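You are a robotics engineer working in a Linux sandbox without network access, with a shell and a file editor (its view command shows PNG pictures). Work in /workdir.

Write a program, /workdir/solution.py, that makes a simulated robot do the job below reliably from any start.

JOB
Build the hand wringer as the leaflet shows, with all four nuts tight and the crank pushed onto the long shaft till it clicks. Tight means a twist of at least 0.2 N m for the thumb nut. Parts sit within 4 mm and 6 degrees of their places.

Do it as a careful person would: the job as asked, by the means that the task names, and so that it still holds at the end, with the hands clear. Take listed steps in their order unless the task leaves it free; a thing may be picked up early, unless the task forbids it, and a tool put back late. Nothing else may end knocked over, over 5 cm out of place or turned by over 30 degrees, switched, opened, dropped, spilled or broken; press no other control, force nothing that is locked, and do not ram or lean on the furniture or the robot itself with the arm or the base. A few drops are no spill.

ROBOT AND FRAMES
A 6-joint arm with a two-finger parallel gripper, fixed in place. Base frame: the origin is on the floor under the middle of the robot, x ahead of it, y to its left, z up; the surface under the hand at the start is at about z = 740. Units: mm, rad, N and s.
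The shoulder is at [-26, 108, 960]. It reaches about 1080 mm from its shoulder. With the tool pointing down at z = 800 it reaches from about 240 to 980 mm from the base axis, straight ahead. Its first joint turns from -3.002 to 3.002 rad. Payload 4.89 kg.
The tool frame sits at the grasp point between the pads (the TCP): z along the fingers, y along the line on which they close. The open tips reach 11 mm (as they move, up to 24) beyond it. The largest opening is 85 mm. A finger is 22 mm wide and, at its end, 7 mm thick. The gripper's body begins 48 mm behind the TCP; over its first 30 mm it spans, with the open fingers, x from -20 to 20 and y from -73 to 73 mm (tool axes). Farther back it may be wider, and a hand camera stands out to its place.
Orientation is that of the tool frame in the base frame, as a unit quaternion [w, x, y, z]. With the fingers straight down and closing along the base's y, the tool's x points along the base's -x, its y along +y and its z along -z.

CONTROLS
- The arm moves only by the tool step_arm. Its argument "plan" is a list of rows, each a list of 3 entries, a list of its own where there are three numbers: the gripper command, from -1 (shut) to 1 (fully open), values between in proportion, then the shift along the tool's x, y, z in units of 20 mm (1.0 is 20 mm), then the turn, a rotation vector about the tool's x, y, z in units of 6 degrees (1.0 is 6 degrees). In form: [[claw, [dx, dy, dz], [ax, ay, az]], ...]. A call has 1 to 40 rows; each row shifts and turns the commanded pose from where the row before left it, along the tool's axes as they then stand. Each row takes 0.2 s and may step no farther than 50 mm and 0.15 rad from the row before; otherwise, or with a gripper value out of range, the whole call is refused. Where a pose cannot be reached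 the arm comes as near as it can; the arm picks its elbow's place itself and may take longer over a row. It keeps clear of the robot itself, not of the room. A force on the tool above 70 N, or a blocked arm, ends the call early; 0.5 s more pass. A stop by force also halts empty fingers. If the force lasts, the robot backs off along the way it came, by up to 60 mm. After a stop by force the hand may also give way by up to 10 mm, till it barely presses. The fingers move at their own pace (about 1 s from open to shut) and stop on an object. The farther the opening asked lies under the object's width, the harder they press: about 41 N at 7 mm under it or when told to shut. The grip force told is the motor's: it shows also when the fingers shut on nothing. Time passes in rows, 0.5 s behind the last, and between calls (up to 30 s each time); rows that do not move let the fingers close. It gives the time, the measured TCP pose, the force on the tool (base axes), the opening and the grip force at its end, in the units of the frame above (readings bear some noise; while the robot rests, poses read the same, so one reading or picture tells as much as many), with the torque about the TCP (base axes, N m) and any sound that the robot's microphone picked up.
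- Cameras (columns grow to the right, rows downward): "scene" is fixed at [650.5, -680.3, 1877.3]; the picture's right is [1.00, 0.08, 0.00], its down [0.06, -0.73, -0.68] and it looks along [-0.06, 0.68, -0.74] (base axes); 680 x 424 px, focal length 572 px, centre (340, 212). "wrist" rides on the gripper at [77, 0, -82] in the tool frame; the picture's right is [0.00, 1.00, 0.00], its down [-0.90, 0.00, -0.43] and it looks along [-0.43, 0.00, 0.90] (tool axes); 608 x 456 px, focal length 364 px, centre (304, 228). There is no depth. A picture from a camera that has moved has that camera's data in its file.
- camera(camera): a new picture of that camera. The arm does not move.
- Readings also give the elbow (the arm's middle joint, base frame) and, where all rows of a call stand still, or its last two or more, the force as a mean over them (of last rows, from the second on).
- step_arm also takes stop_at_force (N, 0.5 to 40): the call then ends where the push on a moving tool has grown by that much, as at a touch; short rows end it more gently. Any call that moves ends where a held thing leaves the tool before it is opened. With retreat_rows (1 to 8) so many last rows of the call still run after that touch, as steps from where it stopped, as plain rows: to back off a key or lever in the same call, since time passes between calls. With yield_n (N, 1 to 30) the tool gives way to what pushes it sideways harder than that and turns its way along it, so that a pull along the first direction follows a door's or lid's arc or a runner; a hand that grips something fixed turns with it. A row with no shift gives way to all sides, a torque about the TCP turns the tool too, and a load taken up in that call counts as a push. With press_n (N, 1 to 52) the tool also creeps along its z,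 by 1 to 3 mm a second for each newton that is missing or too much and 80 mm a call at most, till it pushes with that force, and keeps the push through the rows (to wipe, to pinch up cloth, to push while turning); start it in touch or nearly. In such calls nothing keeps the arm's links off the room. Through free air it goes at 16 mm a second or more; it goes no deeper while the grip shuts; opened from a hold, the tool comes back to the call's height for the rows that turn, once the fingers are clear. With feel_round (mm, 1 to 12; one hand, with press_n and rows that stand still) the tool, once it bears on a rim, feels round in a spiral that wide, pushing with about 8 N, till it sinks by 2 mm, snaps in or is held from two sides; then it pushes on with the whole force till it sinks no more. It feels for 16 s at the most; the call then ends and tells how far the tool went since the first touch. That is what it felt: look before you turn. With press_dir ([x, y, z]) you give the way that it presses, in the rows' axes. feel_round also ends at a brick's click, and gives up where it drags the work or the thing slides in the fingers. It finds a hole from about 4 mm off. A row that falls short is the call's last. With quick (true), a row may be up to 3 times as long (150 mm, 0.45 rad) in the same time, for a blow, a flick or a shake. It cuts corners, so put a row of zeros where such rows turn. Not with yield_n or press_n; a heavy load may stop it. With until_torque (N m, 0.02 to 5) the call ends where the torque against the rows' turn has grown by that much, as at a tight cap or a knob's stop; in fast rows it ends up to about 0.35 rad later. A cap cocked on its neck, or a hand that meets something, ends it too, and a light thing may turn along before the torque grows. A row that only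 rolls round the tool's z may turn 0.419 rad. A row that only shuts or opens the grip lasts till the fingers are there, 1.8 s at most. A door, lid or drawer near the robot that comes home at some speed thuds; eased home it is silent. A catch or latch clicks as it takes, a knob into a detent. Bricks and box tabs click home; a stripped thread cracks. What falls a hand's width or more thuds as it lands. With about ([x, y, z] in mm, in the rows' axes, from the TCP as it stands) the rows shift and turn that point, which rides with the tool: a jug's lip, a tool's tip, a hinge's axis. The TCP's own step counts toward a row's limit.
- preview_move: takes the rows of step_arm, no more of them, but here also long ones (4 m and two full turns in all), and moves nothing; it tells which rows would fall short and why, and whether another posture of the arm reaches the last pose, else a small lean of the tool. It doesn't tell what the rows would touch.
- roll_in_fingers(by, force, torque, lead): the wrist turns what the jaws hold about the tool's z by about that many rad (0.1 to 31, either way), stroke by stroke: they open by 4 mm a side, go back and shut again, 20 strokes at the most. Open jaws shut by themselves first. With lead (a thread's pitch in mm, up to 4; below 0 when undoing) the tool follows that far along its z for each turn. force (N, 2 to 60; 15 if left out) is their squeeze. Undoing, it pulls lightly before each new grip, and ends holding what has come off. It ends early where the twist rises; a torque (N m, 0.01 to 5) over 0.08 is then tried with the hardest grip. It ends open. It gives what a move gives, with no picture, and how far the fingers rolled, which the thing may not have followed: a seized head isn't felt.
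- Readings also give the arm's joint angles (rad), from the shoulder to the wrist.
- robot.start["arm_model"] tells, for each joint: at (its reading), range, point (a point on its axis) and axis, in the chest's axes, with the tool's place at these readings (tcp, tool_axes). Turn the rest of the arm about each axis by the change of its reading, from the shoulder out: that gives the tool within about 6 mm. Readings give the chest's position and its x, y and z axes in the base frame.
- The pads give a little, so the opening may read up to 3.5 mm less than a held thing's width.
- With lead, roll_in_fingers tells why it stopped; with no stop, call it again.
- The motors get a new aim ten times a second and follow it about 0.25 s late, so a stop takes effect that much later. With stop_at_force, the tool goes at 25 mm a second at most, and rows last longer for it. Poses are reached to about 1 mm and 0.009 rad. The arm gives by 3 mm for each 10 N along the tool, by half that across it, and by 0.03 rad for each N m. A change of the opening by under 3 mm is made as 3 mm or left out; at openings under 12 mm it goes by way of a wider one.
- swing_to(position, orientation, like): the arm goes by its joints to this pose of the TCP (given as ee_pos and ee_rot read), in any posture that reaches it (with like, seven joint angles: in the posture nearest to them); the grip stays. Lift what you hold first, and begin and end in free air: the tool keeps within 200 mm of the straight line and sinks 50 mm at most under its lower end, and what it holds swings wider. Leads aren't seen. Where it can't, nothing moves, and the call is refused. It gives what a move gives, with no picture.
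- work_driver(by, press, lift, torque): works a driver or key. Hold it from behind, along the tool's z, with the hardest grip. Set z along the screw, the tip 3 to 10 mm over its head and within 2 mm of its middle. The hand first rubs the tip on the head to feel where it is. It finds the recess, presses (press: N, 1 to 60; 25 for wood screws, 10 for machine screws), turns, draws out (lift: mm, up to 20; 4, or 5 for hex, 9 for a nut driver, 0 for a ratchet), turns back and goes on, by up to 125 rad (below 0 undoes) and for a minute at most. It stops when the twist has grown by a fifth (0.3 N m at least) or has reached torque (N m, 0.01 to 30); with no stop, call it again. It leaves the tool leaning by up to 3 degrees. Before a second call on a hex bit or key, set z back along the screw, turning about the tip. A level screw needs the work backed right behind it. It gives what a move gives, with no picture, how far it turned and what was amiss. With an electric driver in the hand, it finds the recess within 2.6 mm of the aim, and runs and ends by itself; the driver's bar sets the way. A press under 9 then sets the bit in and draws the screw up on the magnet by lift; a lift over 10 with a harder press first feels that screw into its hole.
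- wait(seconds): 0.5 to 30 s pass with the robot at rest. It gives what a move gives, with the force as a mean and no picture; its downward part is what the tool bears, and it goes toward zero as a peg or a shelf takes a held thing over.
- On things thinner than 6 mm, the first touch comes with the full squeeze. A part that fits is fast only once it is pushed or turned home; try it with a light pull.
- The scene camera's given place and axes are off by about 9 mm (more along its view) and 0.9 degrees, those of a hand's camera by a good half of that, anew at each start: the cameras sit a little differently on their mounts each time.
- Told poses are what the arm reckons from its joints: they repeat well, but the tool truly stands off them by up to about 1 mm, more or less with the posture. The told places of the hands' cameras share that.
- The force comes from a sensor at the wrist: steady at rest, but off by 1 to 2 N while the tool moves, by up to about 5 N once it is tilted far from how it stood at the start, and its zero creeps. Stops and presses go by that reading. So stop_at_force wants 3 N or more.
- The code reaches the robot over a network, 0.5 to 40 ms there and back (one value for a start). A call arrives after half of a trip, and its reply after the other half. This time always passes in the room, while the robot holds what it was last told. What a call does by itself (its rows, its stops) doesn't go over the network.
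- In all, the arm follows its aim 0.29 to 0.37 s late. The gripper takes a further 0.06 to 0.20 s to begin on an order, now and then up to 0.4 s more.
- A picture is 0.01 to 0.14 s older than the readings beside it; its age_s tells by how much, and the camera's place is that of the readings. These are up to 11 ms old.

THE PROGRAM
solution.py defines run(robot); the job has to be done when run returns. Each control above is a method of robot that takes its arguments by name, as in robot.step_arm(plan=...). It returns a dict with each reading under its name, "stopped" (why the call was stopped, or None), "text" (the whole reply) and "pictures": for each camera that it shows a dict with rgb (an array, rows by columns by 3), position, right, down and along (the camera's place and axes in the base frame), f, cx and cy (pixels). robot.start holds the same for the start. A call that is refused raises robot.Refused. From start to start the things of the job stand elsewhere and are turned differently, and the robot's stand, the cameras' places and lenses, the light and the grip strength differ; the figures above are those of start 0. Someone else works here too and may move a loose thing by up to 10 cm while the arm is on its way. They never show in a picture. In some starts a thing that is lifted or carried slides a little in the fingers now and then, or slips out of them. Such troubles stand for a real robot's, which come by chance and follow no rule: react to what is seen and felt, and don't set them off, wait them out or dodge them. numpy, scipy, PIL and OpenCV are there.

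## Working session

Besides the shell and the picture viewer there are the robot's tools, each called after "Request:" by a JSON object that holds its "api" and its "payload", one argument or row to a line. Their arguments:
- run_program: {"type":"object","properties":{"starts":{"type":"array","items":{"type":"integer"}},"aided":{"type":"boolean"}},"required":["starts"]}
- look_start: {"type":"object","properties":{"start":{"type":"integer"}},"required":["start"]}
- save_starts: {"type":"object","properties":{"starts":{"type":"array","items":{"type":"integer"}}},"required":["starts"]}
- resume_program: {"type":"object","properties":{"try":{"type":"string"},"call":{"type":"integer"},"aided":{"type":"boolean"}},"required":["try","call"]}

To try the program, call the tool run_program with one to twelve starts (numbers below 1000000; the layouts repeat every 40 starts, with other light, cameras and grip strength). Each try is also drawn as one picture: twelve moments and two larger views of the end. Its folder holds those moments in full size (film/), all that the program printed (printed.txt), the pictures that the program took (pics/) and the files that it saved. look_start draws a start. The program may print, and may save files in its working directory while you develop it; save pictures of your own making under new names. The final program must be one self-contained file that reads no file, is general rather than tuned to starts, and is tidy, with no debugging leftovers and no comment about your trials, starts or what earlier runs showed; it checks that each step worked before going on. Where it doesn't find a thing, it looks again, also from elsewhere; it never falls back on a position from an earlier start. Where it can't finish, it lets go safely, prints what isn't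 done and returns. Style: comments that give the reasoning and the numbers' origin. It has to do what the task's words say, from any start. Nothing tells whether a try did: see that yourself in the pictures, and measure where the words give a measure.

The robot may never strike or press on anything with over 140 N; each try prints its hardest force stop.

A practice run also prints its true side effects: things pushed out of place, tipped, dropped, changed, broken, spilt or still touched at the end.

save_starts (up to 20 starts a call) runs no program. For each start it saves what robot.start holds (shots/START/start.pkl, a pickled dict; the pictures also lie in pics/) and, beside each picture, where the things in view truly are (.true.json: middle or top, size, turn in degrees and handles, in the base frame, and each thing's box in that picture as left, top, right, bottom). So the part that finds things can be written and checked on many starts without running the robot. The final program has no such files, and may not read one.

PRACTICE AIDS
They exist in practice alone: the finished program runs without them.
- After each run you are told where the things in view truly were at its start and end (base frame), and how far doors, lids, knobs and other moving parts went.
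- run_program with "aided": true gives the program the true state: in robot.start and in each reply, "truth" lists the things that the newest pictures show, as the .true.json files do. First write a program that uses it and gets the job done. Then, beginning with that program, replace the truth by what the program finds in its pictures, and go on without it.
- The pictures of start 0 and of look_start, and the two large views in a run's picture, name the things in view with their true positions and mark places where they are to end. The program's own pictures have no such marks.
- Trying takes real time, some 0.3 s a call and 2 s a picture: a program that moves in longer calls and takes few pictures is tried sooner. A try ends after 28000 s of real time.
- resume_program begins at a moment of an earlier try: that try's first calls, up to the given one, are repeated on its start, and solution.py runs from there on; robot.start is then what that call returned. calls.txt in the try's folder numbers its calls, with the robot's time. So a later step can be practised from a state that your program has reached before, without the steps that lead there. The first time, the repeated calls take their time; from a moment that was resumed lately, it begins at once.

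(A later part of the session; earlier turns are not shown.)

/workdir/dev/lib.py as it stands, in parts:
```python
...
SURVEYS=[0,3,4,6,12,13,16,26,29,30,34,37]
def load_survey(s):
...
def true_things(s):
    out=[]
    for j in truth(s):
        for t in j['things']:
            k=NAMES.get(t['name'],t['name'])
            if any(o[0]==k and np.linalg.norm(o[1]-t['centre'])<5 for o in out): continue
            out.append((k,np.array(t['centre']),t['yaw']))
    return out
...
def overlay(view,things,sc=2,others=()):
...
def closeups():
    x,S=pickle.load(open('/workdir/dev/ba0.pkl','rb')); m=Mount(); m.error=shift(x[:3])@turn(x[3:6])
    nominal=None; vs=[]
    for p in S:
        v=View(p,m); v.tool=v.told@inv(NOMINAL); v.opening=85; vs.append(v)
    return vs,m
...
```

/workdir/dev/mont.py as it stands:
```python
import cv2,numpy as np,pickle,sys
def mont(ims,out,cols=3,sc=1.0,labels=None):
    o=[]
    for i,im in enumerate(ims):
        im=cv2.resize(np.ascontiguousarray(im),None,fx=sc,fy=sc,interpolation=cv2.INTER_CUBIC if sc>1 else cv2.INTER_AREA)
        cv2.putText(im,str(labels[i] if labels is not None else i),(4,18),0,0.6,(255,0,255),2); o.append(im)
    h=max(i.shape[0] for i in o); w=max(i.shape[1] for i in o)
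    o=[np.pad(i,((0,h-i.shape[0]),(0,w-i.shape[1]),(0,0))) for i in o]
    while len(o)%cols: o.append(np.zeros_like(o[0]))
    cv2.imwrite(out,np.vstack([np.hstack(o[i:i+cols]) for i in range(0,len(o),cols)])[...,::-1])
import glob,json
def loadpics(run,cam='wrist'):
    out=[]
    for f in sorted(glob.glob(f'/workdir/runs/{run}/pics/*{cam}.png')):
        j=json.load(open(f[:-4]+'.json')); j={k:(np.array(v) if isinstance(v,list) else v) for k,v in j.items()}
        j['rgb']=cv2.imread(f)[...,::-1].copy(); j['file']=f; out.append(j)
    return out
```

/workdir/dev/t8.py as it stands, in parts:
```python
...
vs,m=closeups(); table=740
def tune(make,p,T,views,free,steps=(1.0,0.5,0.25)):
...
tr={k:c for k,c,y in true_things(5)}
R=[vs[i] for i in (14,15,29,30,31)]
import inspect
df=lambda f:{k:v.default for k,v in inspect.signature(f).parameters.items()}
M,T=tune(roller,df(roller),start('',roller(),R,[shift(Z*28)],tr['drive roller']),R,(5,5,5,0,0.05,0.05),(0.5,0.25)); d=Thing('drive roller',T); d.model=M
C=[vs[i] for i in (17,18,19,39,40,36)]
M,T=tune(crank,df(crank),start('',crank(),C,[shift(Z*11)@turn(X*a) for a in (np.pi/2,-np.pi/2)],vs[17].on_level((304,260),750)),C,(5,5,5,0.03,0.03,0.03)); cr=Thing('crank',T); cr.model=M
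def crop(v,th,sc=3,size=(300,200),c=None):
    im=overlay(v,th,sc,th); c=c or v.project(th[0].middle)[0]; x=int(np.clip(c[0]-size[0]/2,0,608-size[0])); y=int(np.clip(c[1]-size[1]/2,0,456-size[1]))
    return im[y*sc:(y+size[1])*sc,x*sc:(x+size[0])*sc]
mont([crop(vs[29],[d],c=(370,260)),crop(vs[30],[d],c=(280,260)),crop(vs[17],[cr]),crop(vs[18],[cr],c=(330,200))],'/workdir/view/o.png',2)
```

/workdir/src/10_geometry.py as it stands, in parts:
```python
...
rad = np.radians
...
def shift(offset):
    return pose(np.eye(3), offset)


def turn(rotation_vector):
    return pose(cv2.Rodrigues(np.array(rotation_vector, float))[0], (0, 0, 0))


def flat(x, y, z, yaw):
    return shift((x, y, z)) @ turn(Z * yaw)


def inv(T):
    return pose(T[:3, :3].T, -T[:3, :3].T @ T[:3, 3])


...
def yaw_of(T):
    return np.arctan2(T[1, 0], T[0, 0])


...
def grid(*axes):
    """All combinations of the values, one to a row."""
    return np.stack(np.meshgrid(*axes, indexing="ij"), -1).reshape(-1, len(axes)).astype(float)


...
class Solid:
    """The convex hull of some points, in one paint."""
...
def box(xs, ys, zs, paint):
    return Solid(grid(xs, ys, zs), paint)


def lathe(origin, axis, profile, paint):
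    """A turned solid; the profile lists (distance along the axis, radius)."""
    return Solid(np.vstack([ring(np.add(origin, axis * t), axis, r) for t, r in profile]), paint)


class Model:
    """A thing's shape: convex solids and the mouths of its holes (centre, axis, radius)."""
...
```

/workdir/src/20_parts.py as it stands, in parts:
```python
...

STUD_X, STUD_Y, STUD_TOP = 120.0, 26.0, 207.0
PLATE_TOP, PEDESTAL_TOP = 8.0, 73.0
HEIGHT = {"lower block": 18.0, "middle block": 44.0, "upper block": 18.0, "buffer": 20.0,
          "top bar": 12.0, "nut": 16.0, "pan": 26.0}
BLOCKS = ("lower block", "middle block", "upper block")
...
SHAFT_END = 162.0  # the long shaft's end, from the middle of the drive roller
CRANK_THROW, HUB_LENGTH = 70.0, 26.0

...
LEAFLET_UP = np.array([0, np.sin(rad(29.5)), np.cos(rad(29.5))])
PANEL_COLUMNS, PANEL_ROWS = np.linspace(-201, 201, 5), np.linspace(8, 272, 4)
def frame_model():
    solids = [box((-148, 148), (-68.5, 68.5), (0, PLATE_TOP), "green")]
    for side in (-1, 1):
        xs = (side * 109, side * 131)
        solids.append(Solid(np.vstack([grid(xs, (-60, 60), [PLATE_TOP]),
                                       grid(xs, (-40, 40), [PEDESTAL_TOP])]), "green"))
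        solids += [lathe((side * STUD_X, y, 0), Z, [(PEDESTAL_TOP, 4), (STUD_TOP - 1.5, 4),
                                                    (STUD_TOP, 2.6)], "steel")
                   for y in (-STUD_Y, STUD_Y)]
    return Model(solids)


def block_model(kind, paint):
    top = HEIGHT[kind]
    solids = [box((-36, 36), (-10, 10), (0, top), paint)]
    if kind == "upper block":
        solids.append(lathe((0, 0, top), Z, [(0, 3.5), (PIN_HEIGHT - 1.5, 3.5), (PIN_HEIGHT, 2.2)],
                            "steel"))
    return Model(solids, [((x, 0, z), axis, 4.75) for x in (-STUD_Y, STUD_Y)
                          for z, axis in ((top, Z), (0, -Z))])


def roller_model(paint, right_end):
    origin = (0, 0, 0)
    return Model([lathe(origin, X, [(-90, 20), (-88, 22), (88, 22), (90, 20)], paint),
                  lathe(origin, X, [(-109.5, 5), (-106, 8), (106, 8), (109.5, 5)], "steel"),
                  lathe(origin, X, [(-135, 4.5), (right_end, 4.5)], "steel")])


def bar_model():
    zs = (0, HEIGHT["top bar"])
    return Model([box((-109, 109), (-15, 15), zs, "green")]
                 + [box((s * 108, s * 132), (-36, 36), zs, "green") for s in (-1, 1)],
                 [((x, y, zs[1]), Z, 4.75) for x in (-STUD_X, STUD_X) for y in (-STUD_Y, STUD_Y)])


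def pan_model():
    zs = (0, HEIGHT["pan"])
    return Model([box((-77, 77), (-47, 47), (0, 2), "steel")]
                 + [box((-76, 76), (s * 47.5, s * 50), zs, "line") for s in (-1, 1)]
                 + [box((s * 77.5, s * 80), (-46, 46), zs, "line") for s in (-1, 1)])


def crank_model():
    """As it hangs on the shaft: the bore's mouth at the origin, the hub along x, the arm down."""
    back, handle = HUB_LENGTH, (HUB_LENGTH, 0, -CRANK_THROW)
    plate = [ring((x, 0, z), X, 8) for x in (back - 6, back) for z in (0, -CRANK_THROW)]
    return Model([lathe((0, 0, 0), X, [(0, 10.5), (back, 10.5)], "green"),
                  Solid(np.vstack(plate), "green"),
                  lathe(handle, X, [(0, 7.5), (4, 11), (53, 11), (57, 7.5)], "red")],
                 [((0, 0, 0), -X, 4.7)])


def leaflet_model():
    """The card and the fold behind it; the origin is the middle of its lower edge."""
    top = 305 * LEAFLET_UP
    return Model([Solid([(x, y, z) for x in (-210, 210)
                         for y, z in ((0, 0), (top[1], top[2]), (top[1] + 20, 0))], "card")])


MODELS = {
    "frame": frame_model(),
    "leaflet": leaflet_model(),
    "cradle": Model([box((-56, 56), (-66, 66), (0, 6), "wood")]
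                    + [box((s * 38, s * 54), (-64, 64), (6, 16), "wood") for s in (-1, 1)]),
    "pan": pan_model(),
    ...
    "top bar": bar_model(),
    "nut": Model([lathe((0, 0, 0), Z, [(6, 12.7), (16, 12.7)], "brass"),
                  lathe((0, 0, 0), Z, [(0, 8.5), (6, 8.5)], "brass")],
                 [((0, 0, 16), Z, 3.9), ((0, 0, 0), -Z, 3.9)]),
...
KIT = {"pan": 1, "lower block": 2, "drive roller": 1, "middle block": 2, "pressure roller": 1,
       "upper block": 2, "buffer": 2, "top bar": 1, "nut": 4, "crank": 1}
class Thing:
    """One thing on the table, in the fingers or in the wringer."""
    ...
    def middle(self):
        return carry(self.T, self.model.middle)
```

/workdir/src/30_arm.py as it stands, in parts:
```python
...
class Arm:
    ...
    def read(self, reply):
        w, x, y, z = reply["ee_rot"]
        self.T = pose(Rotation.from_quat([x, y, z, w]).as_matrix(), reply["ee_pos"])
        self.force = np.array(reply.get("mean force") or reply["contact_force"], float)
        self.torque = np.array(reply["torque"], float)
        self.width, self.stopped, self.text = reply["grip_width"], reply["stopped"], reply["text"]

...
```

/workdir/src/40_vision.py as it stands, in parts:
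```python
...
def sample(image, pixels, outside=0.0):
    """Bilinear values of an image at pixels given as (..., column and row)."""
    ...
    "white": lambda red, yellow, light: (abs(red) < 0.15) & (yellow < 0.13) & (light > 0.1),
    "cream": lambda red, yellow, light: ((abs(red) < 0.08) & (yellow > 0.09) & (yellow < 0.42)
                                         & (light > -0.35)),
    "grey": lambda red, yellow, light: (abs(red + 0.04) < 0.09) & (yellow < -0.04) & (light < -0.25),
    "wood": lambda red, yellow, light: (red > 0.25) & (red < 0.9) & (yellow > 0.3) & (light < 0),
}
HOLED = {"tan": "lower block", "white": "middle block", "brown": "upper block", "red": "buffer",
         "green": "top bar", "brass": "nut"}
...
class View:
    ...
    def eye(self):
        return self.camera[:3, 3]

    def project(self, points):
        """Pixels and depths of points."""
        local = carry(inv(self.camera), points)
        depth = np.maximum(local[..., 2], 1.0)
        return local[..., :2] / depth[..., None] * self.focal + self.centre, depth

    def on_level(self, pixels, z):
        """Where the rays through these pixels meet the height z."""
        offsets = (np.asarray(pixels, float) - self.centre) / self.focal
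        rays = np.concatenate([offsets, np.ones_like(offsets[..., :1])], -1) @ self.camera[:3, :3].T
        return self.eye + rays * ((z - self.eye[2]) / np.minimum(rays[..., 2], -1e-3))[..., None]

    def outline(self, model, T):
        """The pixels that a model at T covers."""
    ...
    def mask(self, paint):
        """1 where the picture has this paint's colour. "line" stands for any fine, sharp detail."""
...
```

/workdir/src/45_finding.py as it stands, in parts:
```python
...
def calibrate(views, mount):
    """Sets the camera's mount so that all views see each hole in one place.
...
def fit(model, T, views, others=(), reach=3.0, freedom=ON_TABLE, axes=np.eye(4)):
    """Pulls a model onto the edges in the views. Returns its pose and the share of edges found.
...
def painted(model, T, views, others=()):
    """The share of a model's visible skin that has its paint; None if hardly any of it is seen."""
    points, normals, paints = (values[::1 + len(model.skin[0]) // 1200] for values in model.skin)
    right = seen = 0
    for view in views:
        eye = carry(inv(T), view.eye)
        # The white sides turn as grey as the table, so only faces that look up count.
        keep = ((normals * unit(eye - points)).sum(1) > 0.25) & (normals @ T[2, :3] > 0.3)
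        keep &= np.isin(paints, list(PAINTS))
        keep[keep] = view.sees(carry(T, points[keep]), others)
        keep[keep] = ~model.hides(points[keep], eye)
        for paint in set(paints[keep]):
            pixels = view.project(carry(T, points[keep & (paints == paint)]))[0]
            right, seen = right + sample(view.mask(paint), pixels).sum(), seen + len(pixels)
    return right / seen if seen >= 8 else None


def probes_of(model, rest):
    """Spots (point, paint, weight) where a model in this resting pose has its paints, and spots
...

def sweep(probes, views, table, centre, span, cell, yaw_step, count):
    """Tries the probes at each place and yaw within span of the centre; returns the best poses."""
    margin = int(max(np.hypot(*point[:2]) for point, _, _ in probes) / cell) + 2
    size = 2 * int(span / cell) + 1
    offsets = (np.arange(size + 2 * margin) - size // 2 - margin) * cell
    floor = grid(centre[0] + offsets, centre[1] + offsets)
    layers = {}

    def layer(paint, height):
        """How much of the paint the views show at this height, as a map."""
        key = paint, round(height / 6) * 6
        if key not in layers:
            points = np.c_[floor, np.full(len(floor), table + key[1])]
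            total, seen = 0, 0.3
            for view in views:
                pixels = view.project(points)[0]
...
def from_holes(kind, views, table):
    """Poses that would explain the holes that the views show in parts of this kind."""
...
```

View /workdir/view/o.png

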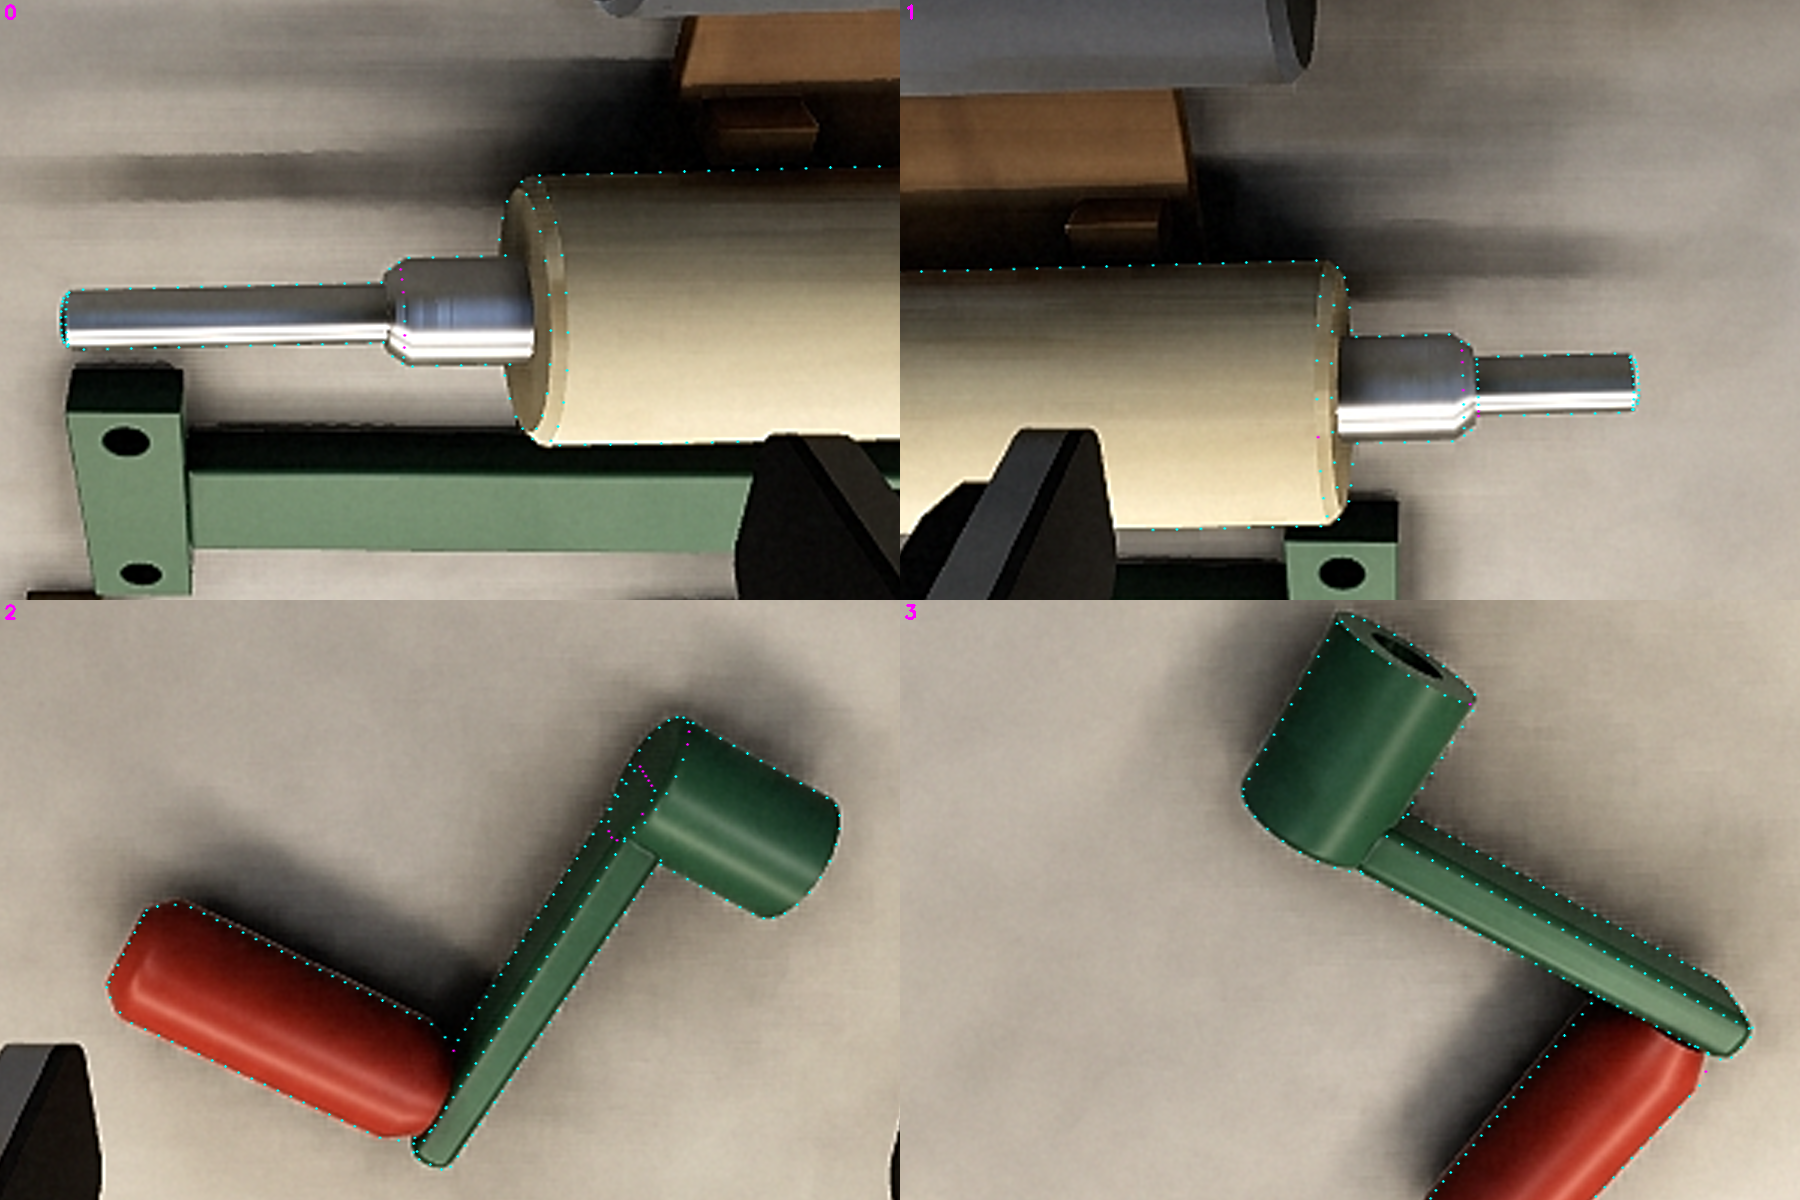

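```bash
cd /workdir/dev && python - <<'EOF'
s=open('t8.py').read()
s=s[:s.index("R=[vs[i] for i in (14,15,29,30,31)]")]
s+='''
import inspect
df=lambda f:{k:v.default for k,v in inspect.signature(f).parameters.items()}
def crop(v,th,sc=3,size=(300,200),c=None):
    im=overlay(v,th,sc,th); c=c or v.project(th[0].middle)[0]; x=int(np.clip(c[0]-size[0]/2,0,608-size[0])); y=int(np.clip(c[1]-size[1]/2,0,456-size[1]))
    return im[y*sc:(y+size[1])*sc,x*sc:(x+size[0])*sc]
def th(k,M,T):
    t=Thing(k,T); t.model=M; return t
def pan(ox=80,oy=50,ix=77,iy=47,h=26,fl=3,cut=7):
    return Model([box((-ix,ix),(-iy,iy),(0,fl),'steel')]+[box((-ox+cut,ox-cut),(s*iy,s*oy),(0,h),'line') for s in (-1,1)]+[box((s*ix,s*ox),(-oy+cut,oy-cut),(0,h),'line') for s in (-1,1)])
def bar(w=15,h=12,h2=12,a=108,b=132,c=36,r=4.75):
    return Model([box((-a-1,a+1),(-w,w),(0,h),'green')]+[box((s*a,s*b),(-c,c),(0,h2),'green') for s in (-1,1)],[((x,y,h2),Z,r) for x in (-120,120) for y in (-26,26)])
def nut(r=12.7,z=6,rb=8.5,rh=3.9):
    return Model([lathe((0,0,0),Z,[(z,r),(16,r)],'brass'),lathe((0,0,0),Z,[(0,rb),(z,rb)],'brass')],[((0,0,16),Z,rh)])
def frame(px=148,py=68.5,pt=8,a=109,b=131,y0=60,y1=40,top=73,sx=120,sy=26,st=207,r=4,ch=1.5):
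    S=[box((-px,px),(-py,py),(0,pt),'green')]
    for s in (-1,1):
        xs=(s*a,s*b); S.append(Solid(np.vstack([grid(xs,(-y0,y0),[pt]),grid(xs,(-y1,y1),[top])]),'green'))
        S+=[lathe((s*sx,y,0),Z,[(top,r),(st-ch,r),(st,r-ch)],'steel') for y in (-sy,sy)]
    return Model(S)
P=[vs[i] for i in (20,37,38,36,9,10)]
T=flat(725.2,-699.1,740,0); T=max((fit(pan(),TT,P,reach=3) for _,TT in sweep(probes_of(pan(),np.eye(4)),P,740,tr['pan'],50,3,rad(3),3)),key=lambda a:a[1])[0]
M,T=tune(pan,df(pan),T,P,(5,5,0,0,0,0.05)); p=th('pan',M,T)
B=[vs[i] for i in (14,15,29,30,31,12,0)]
T=max((fit(bar(),TT,B) for TT in from_holes('top bar',B,740)),key=lambda a:a[1])[0]
M,T=tune(bar,df(bar),T,B,(5,5,0,0,0,0.05),(0.5,0.25)); b=th('top bar',M,T)
N=[vs[i] for i in (35,34,33,0,1)]
T=from_holes('nut',N[:1],740)[0]
M,T=tune(nut,df(nut),T,N,(5,5,0,0,0,0),(0.5,0.25)); n=th('nut',M,T)
Fv=[vs[i] for i in (2,3,4,6,7,8,10,11)]
T=max((fit(frame(),TT,Fv,reach=4) for _,TT in sweep(probes_of(frame(),np.eye(4)),Fv,740,Fv[1].on_level((304,160),750),150,4,rad(3),3)),key=lambda a:a[1])[0]
M,T=tune(frame,df(frame),T,Fv,(5,5,0,0,0,0.05),(0.5,)); f=th('frame',M,T)
mont([crop(vs[37],[p],2,(450,300)),crop(vs[29],[b],c=(370,330)),crop(vs[34],[n],6,(150,100)),crop(vs[11],[f],c=(310,160))],'/workdir/view/o.png',2)
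'''
open('t9.py','w').write(s)
EOF
time python t9.py
```

```text
start 0.577Traceback (most recent call last):
  File "/workdir/dev/t9.py", line 55, in <module>
    M,T=tune(pan,df(pan),T,P,(5,5,0,0,0,0.05)); p=th('pan',M,T)
        ~~~~^^^^^^^^^^^^^^^^^^^^^^^^^^^^^^^^^^
  File "/workdir/dev/t9.py", line 17, in tune
    q=dict(p); q[k]+=sg*st; b,T2=ev(q,T)
                                 ~~^^^^^
  File "/workdir/dev/t9.py", line 5, in ev
    M=make(**p); T,_=fit(M,T,views,reach=0.8,freedom=free)
  File "/workdir/dev/t9.py", line 42, in pan
    return Model([box((-ix,ix),(-iy,iy),(0,fl),'steel')]+[box((-ox+cut,ox-cut),(s*iy,s*oy),(0,h),'line') for s in (-1,1)]+[box((s*ix,s*ox),(-oy+cut,oy-cut),(0,h),'line') for s in (-1,1)])
                                                                                                                           ~~~^^^^^^^^^^^^^^^^^^^^^^^^^^^^^^^^^^^^^^^^^^^
  File "/workdir/src/10_geometry.py", line 129, in box
    return Solid(grid(xs, ys, zs), paint)
  File "/workdir/src/10_geometry.py", line 79, in __init__
    self.hull = ConvexHull(self.points)
                ~~~~~~~~~~^^^^^^^^^^^^^
  File "scipy/spatial/_qhull.pyx", line 2492, in scipy.spatial._qhull.ConvexHull.__init__
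  File "scipy/spatial/_qhull.pyx", line 356, in scipy.spatial._qhull._Qhull.__init__
scipy.spatial._qhull.QhullError: QH6013 qhull input error: input is less than 3-dimensional since all points have the same x coordinate  -77

While executing:  | qhull i Qt
Options selected for Qhull 2020.2.r 2020/08/31:
  run-id 621094102  incidence  Qtriangulate  _pre-merge  _zero-centrum
  _max-width 88  Error-roundoff 1.1e-13  _one-merge 7.5e-13
  _near-inside 3.7e-12  Visible-distance 2.1e-13  U-max-coplanar 2.1e-13
  Width-outside 4.3e-13  _wide-facet 1.3e-12  _maxoutside 8.5e-13


real	0m2.386s
user	0m2.478s
sys	0m0.064s
```

View /workdir/view/o.png

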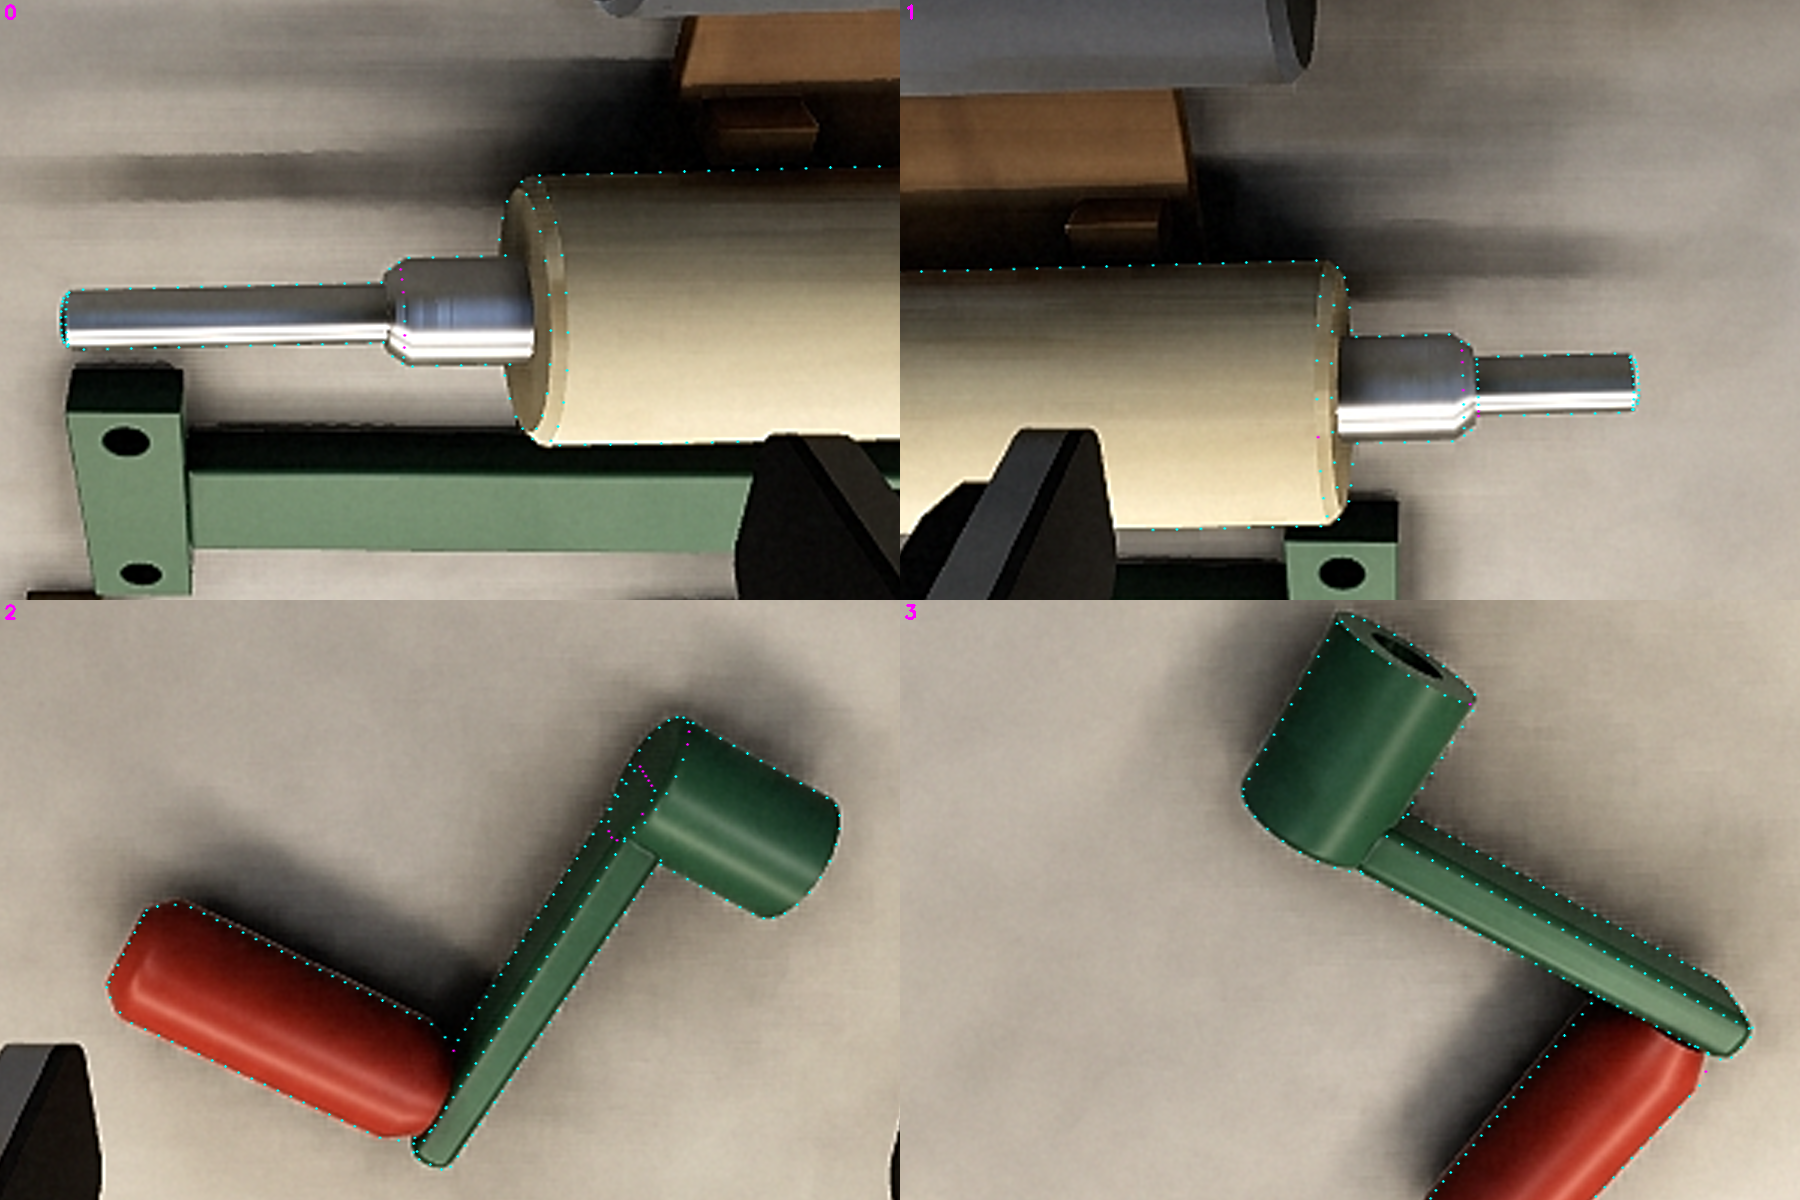

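```bash
cd /workdir/dev && python - <<'EOF'
s=open('t9.py').read()
s=s.replace("def pan(ox=80,oy=50,ix=77,iy=47,h=26,fl=3,cut=7):\n","def pan(ox=79,oy=49,t=2,h=26,fl=3):\n    t=max(t,0.8); ix,iy,cut=ox-t,oy-t,7; fl=max(fl,0.5)\n")
s=s.replace("def nut(r=12.7,z=6,rb=8.5,rh=3.9):\n","def nut(r=12.7,z=6,rb=8.5,rh=3.9):\n    z=max(z,0.5)\n")
open('t9.py','w').write(s)
EOF
time python t9.py
```

```text
start 0.686
0.732 {'ox': 79.25, 'oy': 49.25, 't': 1.75, 'h': 24.25, 'fl': 3.25} [ 723.73 -698.56  740.  ] [0. 0. 1.]
start 0.816
0.889 {'w': 15.5, 'h': 11.0, 'h2': 11.5, 'a': 108, 'b': 131.75, 'c': 36, 'r': 4.5} [ 452.45 -166.14  740.  ] [0. 0. 1.]
start 0.843
0.863 {'r': 12.7, 'z': 5.0, 'rb': 8.5, 'rh': 3.9} [ 306.75 -623.25  740.  ] [0. 0. 1.]
start 0.788
0.83 {'px': 148.5, 'py': 69.0, 'pt': 7.5, 'a': 108.5, 'b': 131.5, 'y0': 61.5, 'y1': 40, 'top': 73.5, 'sx': 120, 'sy': 26, 'st': 207, 'r': 4, 'ch': 1.0} [ 534.5  -400.85  740.  ] [0. 0. 1.]
real	0m24.718s
user	0m31.764s
sys	0m0.247s
```

```bash
cd /workdir && python - <<'EOF'
s=open('src/20_parts.py').read()
def rep(a,b):
    global s
    assert a in s,a
    s=s.replace(a,b)
rep("120.0, 26.0, 207.0","120.0, 26.0, 208.0")
rep("8.0, 73.0","8.0, 74.0")
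rep("CRANK_THROW, HUB_LENGTH = 70.0, 26.0","CRANK_THROW, HUB_LENGTH, CRANK_PLATE = 66.0, 27.0, 6.5")
rep("box((-148, 148), (-68.5, 68.5)","box((-148.5, 148.5), (-69, 69)")
rep("xs = (side * 109, side * 131)","xs = (side * 108.5, side * 131.5)")
rep("grid(xs, (-60, 60), [PLATE_TOP])","grid(xs, (-61.5, 61.5), [PLATE_TOP])")
rep("""[(PEDESTAL_TOP, 4), (STUD_TOP - 1.5, 4),
                                                    (STUD_TOP, 2.6)], "steel")""","""[(PEDESTAL_TOP, 4), (STUD_TOP - 1, 4),
                                                    (STUD_TOP, 3)], "steel")""")
rep("axis, 4.75) for x in (-STUD_Y","axis, 4.5) for x in (-STUD_Y")
rep("Z, 4.75) for x in (-STUD_X","Z, 4.5) for x in (-STUD_X")
rep("""[(-90, 20), (-88, 22), (88, 22), (90, 20)]""","[(-86, 20), (-84, 22), (84, 22), (86, 20)]")
rep("[(-109.5, 5), (-106, 8), (106, 8), (109.5, 5)]","[(-109, 5.5), (-106, 9), (106, 9), (109, 5.5)]")
rep("""lathe(origin, X, [(-135, 4.5), (right_end, 4.5)], "steel")""","""lathe(origin, X, [(-135, 4), (-134, 5), (right_end - 1, 5), (right_end, 4)], "steel")""")
rep("box((-109, 109), (-15, 15)","box((-109, 109), (-15.3, 15.3)")
rep('''    zs = (0, HEIGHT["pan"])
    return Model([box((-77, 77), (-47, 47), (0, 2), "steel")]
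                 + [box((-76, 76), (s * 47.5, s * 50), zs, "line") for s in (-1, 1)]
                 + [box((s * 77.5, s * 80), (-46, 46), zs, "line") for s in (-1, 1)])''','''    zs = (0, HEIGHT["pan"])
    return Model([box((-77.5, 77.5), (-47.5, 47.5), (0, 3.5), "steel")]
                 + [box((-74, 74), (s * 47.5, s * 49.3), zs, "line") for s in (-1, 1)]
                 + [box((s * 77.5, s * 79.3), (-44, 44), zs, "line") for s in (-1, 1)])''')
rep('"pan": 26.0','"pan": 25.0')
i=s.index("    back, handle = HUB_LENGTH"); j=s.index("def leaflet_model")
s=s[:i]+'''    back, handle = HUB_LENGTH, (HUB_LENGTH, 0, -CRANK_THROW)
    return Model([lathe((0, 0, 0), X, [(0, 10.8), (back, 10.8)], "green"),
                  box((back - CRANK_PLATE, back), (-7, 7), (0, -CRANK_THROW - 8.5), "green"),
                  lathe(handle, X, [(0, 7.5), (5, 10.6), (53.5, 10.6), (58.5, 7.5)], "red")],
                 [((0, 0, 0), -X, 5.2)])


'''+s[j:]
rep('''    "cradle": Model([box((-56, 56), (-66, 66), (0, 6), "wood")]
                    + [box((s * 38, s * 54), (-64, 64), (6, 16), "wood") for s in (-1, 1)]),''','''    "cradle": Model([box((-57, 57), (-42, 42), (0, 6), "wood")]  # the half under one roller
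                    + [box((s * 38, s * 54), (-28, 28), (6, 15), "wood") for s in (-1, 1)]),''')
rep('''[(6, 12.7), (16, 12.7)]''','''[(5, 12.7), (16, 12.7)]''')
rep('''[(0, 8.5), (6, 8.5)]''','''[(0, 8.5), (5, 8.5)]''')
open('src/20_parts.py','w').write(s)

s=open('src/40_vision.py').read()
rep('''    "cream": lambda red, yellow, light: ((abs(red) < 0.08) & (yellow > 0.09) & (yellow < 0.42)
                                         & (light > -0.35)),
    "grey": lambda red, yellow, light: (abs(red + 0.04) < 0.09) & (yellow < -0.04) & (light < -0.25),
    "wood": lambda red, yellow, light: (red > 0.25) & (red < 0.9) & (yellow > 0.3) & (light < 0),
''','''    "cream": lambda red, yellow, light: ((abs(red - 0.03) < 0.08) & (abs(yellow - 0.19) < 0.16)
                                         & (light > 0.17 - 1.5 * yellow)),
    "grey": lambda red, yellow, light: (red > -0.15) & (yellow < -0.045 - 0.15 * light) & (light < -0.2),
''')
open('src/40_vision.py','w').write(s)

s=open('src/45_finding.py').read()
rep("def sweep(probes, views, table, centre, span, cell, yaw_step, count):","def sweep(probes, views, known, table, centre, span, cell, yaw_step, count):")
rep('''    layers = {}
''','''    layers, frees = {}, [view.free.copy() for view in views]
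    for view, free in zip(views, frees):  # what is already explained does not count
        for thing in known:
            free[cv2.dilate(np.uint8(view.outline(thing.model, thing.T)), np.ones((5, 5))) > 0] = 0
''')
rep('''            for view in views:
                pixels = view.project(points)[0]
                free = sample(view.free, pixels)
                total, seen = total + free * sample(view.mask(paint), pixels), seen + free
''','''            for view, free in zip(views, frees):
                pixels = view.project(points)[0]
                counts = sample(free, pixels)
                total, seen = total + counts * sample(view.mask(paint), pixels), seen + counts
''')
open('src/45_finding.py','w').write(s)
EOF
cd dev && cat > t5.py <<'EOF'
from lib import *
def leaflet_probes():
    on=lambda x,s:X*x+LEAFLET_UP*s
    lines=[on(x,s) for x in np.arange(-195,196,15) for s in PANEL_ROWS]+[on(x,s) for x in PANEL_COLUMNS for s in np.arange(19,272,22)]
    off=[on(x,-16) for x in np.arange(-195,196,15)]+[on(x,s) for x in (-230,230) for s in np.arange(19,272,22)]
    return [(p,'line',1/len(lines)) for p in lines]+[(p,'line',-0.5/len(off)) for p in off]
RESTS={'frame':[np.eye(4)],'drive roller':[shift(Z*28)],'pressure roller':[shift(Z*28)],
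 'crank':[shift(Z*11)@turn(X*a) for a in (np.pi/2,-np.pi/2)],'pan':[np.eye(4)],'leaflet':[np.eye(4)]}
for s in SURVEYS:
    F,vs,m,st=load_survey(s)
    table,mis=calibrate(vs,m); tr=true_things(s); things=[]
    for k in HOLED.values():
        c=sorted([fit(MODELS[k],T,vs,reach=1.5) for T in from_holes(k,vs,table)],key=lambda a:-a[1])
        things+=[Thing(k,T) for T,e in c[:KIT[k]]]
    print(s)
    for k,rests in RESTS.items():
        t=time.time(); c=[]
        for rest in rests:
            pr=leaflet_probes() if k=='leaflet' else probes_of(MODELS[k],rest)
            for sc,T in sweep(pr,vs,things,table,F[:2,3],{'frame':100}.get(k,620),5,rad(3 if k not in('crank','cradle','pan') else 5),4):
                T2,e=fit(MODELS[k],T@rest,vs,[o for o in things if o.kind=='frame'],reach=5,axes=inv(rest)); c.append((sc,e,painted(MODELS[k],T2,vs) or 0,T2))
        c.sort(key=lambda a:-(a[0]+a[1])); T=c[0][3]
        if k=='frame': FF=T if T[:3,1]@F[:3,1]>0 else T@turn(Z*np.pi)
        things.append(Thing(k,T))
        d=[np.round(things[-1].middle[:2]-cc[:2],1) for kk,cc,y in tr if kk==k]
        L=inv(FF)@T
        print('   ',k[:8].ljust(8),round(time.time()-t,1),' '.join(f'{a:.2f}/{b:.2f}/{p:.2f}' for a,b,p,_ in c[:3]),*d,np.round(L[:2,3]),round(np.degrees(yaw_of(L))))
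    mont([overlay(v,things,1) for v in vs]+[np.dstack([np.uint8(255*vs[2].mask('line'))]*3)],f'/workdir/view/f{s}.png',3)
EOF
python t5.py
```

```text
0
    frame    1.2 0.85/0.79/0.95 0.84/0.79/0.95 0.71/0.48/0.88 [0. 0.] 0
    drive ro 1.3 0.81/0.75/0.73 0.80/0.69/0.78 0.64/0.50/0.66 [1.2 0.8] [-329.  -61.] -87
    pressure 1.1 0.66/0.73/0.99 0.68/0.30/0.72 0.67/0.30/0.69 [0.1 1.3] [-411.  -66.] -87
    crank    1.3 0.73/0.82/0.85 0.50/0.36/0.53 0.49/0.34/0.57 [336. -54.] -107
    pan      0.7 0.70/0.69/0.00 0.70/0.69/0.00 0.43/0.49/0.00 [-1.4 -0.4] [240. 109.] 89
    leaflet  1.5 0.28/0.76/0.00 0.28/0.22/0.00 0.32/0.15/0.00 [-301.  195.] -10
3
    frame    0.7 0.83/0.83/0.93 0.80/0.83/0.94 0.74/0.46/0.84 [0. 0.] 0
    drive ro 0.8 0.81/0.81/0.79 0.82/0.73/0.85 0.64/0.56/0.76 [ 0.3 -0.7] [-326.  -78.] -96
    pressure 0.7 0.71/0.33/0.82 0.71/0.32/0.83 0.69/0.33/0.86 [ 826.4 -130.6] [270. 423.] -180
    crank    1.3 0.75/0.84/0.88 0.51/0.46/0.63 0.52/0.45/0.60 [300. -23.] -113
    pan      0.6 0.74/0.73/0.00 0.71/0.73/0.00 0.46/0.54/0.00 [-0.5 -0.7] [285. 214.] -57
    leaflet  1.4 0.28/0.15/0.00 0.25/0.14/0.00 0.25/0.12/0.00 [-267.  206.] -170
4
    frame    0.7 0.84/0.82/0.96 0.84/0.82/0.96 0.72/0.45/0.85 [0. 0.] 0
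    drive ro 0.8 0.85/0.76/0.86 0.83/0.71/0.89 0.66/0.53/0.77 [0. 1.] [-331.   -5.] -90
    pressure 0.8 0.84/0.78/0.97 0.83/0.78/0.98 0.76/0.48/0.92 [-0.9  0.4] [-412.   -4.] 90
    crank    1.2 0.82/0.82/0.88 0.54/0.37/0.57 0.52/0.35/0.55 [326. -17.] -121
    pan      0.6 0.72/0.70/0.00 0.71/0.70/0.00 0.42/0.47/0.00 [0.5 0.5] [365. 130.] -139
    leaflet  1.4 0.22/0.67/0.00 0.22/0.64/0.00 0.22/0.11/0.00 [ 196. -275.] -180
6
    frame    0.7 0.83/0.82/0.90 0.81/0.82/0.91 0.69/0.43/0.82 [0. 0.] 0
    drive ro 0.8 0.83/0.77/0.83 0.83/0.72/0.87 0.73/0.58/0.83 [ 0.5 -0.4] [-327.   -4.] -88
    pressure 0.7 0.68/0.33/0.79 0.66/0.33/0.75 0.66/0.33/0.74 [ 430.9 -801.2] [393. 423.] 180
    crank    1.2 0.67/0.82/0.83 0.47/0.53/0.63 0.48/0.44/0.82 [212. -53.] -105
    pan      0.6 0.70/0.70/0.00 0.69/0.70/0.00 0.50/0.56/0.00 [0.  0.7] [225. 242.] -76
    leaflet  1.4 0.38/0.76/0.00 0.34/0.37/0.00 0.34/0.29/0.00 [-334.  218.] -3
12
    frame    0.7 0.84/0.80/0.94 0.82/0.80/0.95 0.68/0.46/0.86 [0. 0.] 0
    drive ro 0.8 0.84/0.77/0.78 0.82/0.71/0.83 0.67/0.53/0.71 [-0.2  0.7] [-332.  -43.] -87
    pressure 0.8 0.78/0.78/0.99 0.76/0.77/0.99 0.72/0.40/0.94 [-0.5  0.3] [-414.  -47.] 93
    crank    1.2 0.70/0.74/0.78 0.49/0.40/0.54 0.47/0.42/0.57 [270. -65.] -86
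    pan      0.6 0.81/0.67/0.00 0.81/0.67/0.00 0.43/0.36/0.00 [0.1 0.4] [301.  25.] 10
    leaflet  1.4 0.20/0.60/0.00 0.21/0.33/0.00 0.21/0.33/0.00 [-106. -275.] 180
13
    frame    0.7 0.85/0.83/0.96 0.84/0.83/0.95 0.73/0.50/0.85 [0. 0.] 0
    drive ro 0.8 0.86/0.81/0.81 0.84/0.75/0.86 0.65/0.54/0.77 [-1.1 -0.2] [-330.  -75.] -91
    pressure 0.7 0.68/0.27/0.77 0.66/0.28/0.68 0.66/0.16/0.92 [ 862.5 -163. ] [314. 422.] 180
    crank    1.2 0.73/0.84/0.86 0.47/0.43/0.56 0.46/0.39/0.55 [303. -29.] -91
    pan      0.6 0.76/0.76/0.00 0.74/0.76/0.00 0.46/0.48/0.00 [-1.7 -0.2] [243. 136.] 5
    leaflet  1.4 0.34/0.18/0.00 0.38/0.14/0.00 0.36/0.12/0.00 [-277.  208.] 173
16
    frame    0.7 0.84/0.78/0.93 0.80/0.78/0.93 0.71/0.43/0.83 [0. 0.] 0
    drive ro 0.7 0.82/0.75/0.77 0.80/0.67/0.82 0.66/0.51/0.75 [ 1.2 -0.6] [-322.  -66.] -87
    pressure 0.8 0.80/0.75/0.99 0.80/0.76/0.99 0.70/0.46/0.93 [ 1.6 -0.5] [-403.  -70.] -87
    crank    1.3 0.76/0.81/0.81 0.40/0.58/0.70 0.52/0.38/0.54 [280. -60.] -90
    pan      0.6 0.76/0.63/0.00 0.75/0.63/0.00 0.44/0.40/0.00 [-1.7 -2.7] [287. 101.] 65
    leaflet  1.3 0.33/0.24/0.00 0.34/0.19/0.00 0.31/0.17/0.00 [-211.  190.] 167
26
    frame    0.6 0.84/0.83/0.95 0.83/0.83/0.95 0.72/0.48/0.86 [0. 0.] 0
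    drive ro 0.8 0.83/0.81/0.81 0.79/0.75/0.86 0.63/0.54/0.77 [ 2.  -0.8] [-329.  -55.] -90
    pressure 0.7 0.79/0.83/0.88 0.78/0.83/0.89 0.70/0.44/0.79 [ 1.8 -0.8] [-411.  -55.] -90
    crank    1.1 0.71/0.85/0.89 0.38/0.85/0.89 0.50/0.42/0.56 [ 219. -136.] -87
    pan      0.6 0.62/0.72/0.00 0.59/0.72/0.00 0.41/0.56/0.00 [ 0.8 -1. ] [330. 173.] 37
    leaflet  1.3 0.28/0.67/0.00 0.27/0.18/0.00 0.29/0.13/0.00 [-247.  199.] -9
29
    frame    0.6 0.82/0.83/0.95 0.82/0.83/0.95 0.71/0.38/0.81 [0. 0.] 0
    drive ro 0.7 0.83/0.81/0.79 0.80/0.76/0.84 0.66/0.54/0.75 [ 0.1 -0.6] [-332.  -56.] -90
    pressure 0.7 0.80/0.81/1.00 0.77/0.81/1.00 0.74/0.49/0.97 [ 0.  -0.8] [-413.  -57.] 90
    crank    1.2 0.71/0.82/0.86 0.44/0.50/0.57 0.46/0.46/0.41 [251. -89.] -89
    pan      0.6 0.79/0.71/0.00 0.78/0.71/0.00 0.43/0.47/0.00 [-0.8 -0.3] [300. 105.] -34
    leaflet  1.2 0.32/0.25/0.00 0.31/0.25/0.00 0.29/0.19/0.00 [ 392. -320.] 180
30
    frame    0.6 0.85/0.83/0.94 0.84/0.83/0.95 0.70/0.47/0.85 [0. 0.] 0
    drive ro 0.7 0.83/0.78/0.75 0.82/0.71/0.78 0.66/0.56/0.71 [-0.9 -0.2] [-329.  -70.] -90
    pressure 0.7 0.83/0.78/0.87 0.83/0.78/0.89 0.78/0.48/0.88 [-0.1 -0.4] [-410.  -70.] 90
    crank    1.1 0.78/0.83/0.88 0.52/0.47/0.54 0.47/0.49/0.67 [276. -69.] -91
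    pan      0.6 0.74/0.72/0.00 0.72/0.72/0.00 0.48/0.42/0.00 [-1.9 -0.7] [373.  49.] -16
    leaflet  1.3 0.35/0.18/0.00 0.35/0.17/0.00 0.37/0.11/0.00 [-290.  163.] -179
34
    frame    0.6 0.87/0.81/0.95 0.86/0.81/0.94 0.70/0.50/0.90 [0. 0.] 0
    drive ro 0.7 0.85/0.78/0.86 0.84/0.70/0.88 0.73/0.55/0.82 [1.1 1. ] [-328.  -83.] -93
    pressure 0.7 0.83/0.79/0.95 0.82/0.79/0.96 0.76/0.54/0.93 [0.2 0.7] [-409.  -80.] 87
    crank    1.1 0.74/0.83/0.86 0.50/0.41/0.61 0.49/0.36/0.53 [327.   1.] -121
    pan      0.5 0.77/0.66/0.00 0.76/0.66/0.00 0.49/0.42/0.00 [-2.2  0.5] [346. 123.] 36
    leaflet  1.3 0.31/0.39/0.00 0.31/0.23/0.00 0.34/0.19/0.00 [-312. -275.] -180
37
    frame    0.5 0.87/0.82/0.95 0.84/0.82/0.95 0.71/0.50/0.91 [0. 0.] 0
    drive ro 0.7 0.83/0.78/0.92 0.82/0.69/0.92 0.67/0.56/0.84 [-0.4  1. ] [-335.  -70.] -96
    pressure 0.7 0.68/0.40/0.76 0.70/0.30/1.00 0.70/0.29/0.97 [ 958.2 -297.5] [474. 405.] 0
    crank    1.1 0.74/0.82/0.88 0.47/0.82/0.88 0.51/0.38/0.58 [274. -78.] -88
    pan      0.6 0.79/0.75/0.00 0.78/0.75/0.00 0.44/0.48/0.00 [-1.6  1.6] [245. 132.] -155
    leaflet  1.2 0.33/0.27/0.00 0.31/0.19/0.00 0.32/0.12/0.00 [ 473. -485.] 90
```

```bash
cd /workdir/dev && cat > t10.py <<'EOF'
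from lib import *
vs,m=closeups(); F,v2,m2,st=load_survey(30)
g=lambda a:np.dstack([np.uint8(255*a)]*3)
ims=[]
for v in (vs[16],v2[2],v2[4]): ims+=[v.rgb,g(v.mask('line')),g(v.mask('green'))]
mont(ims,'/workdir/view/o.png',3,0.9)
EOF
python t10.py
```

```text
(no output)
```

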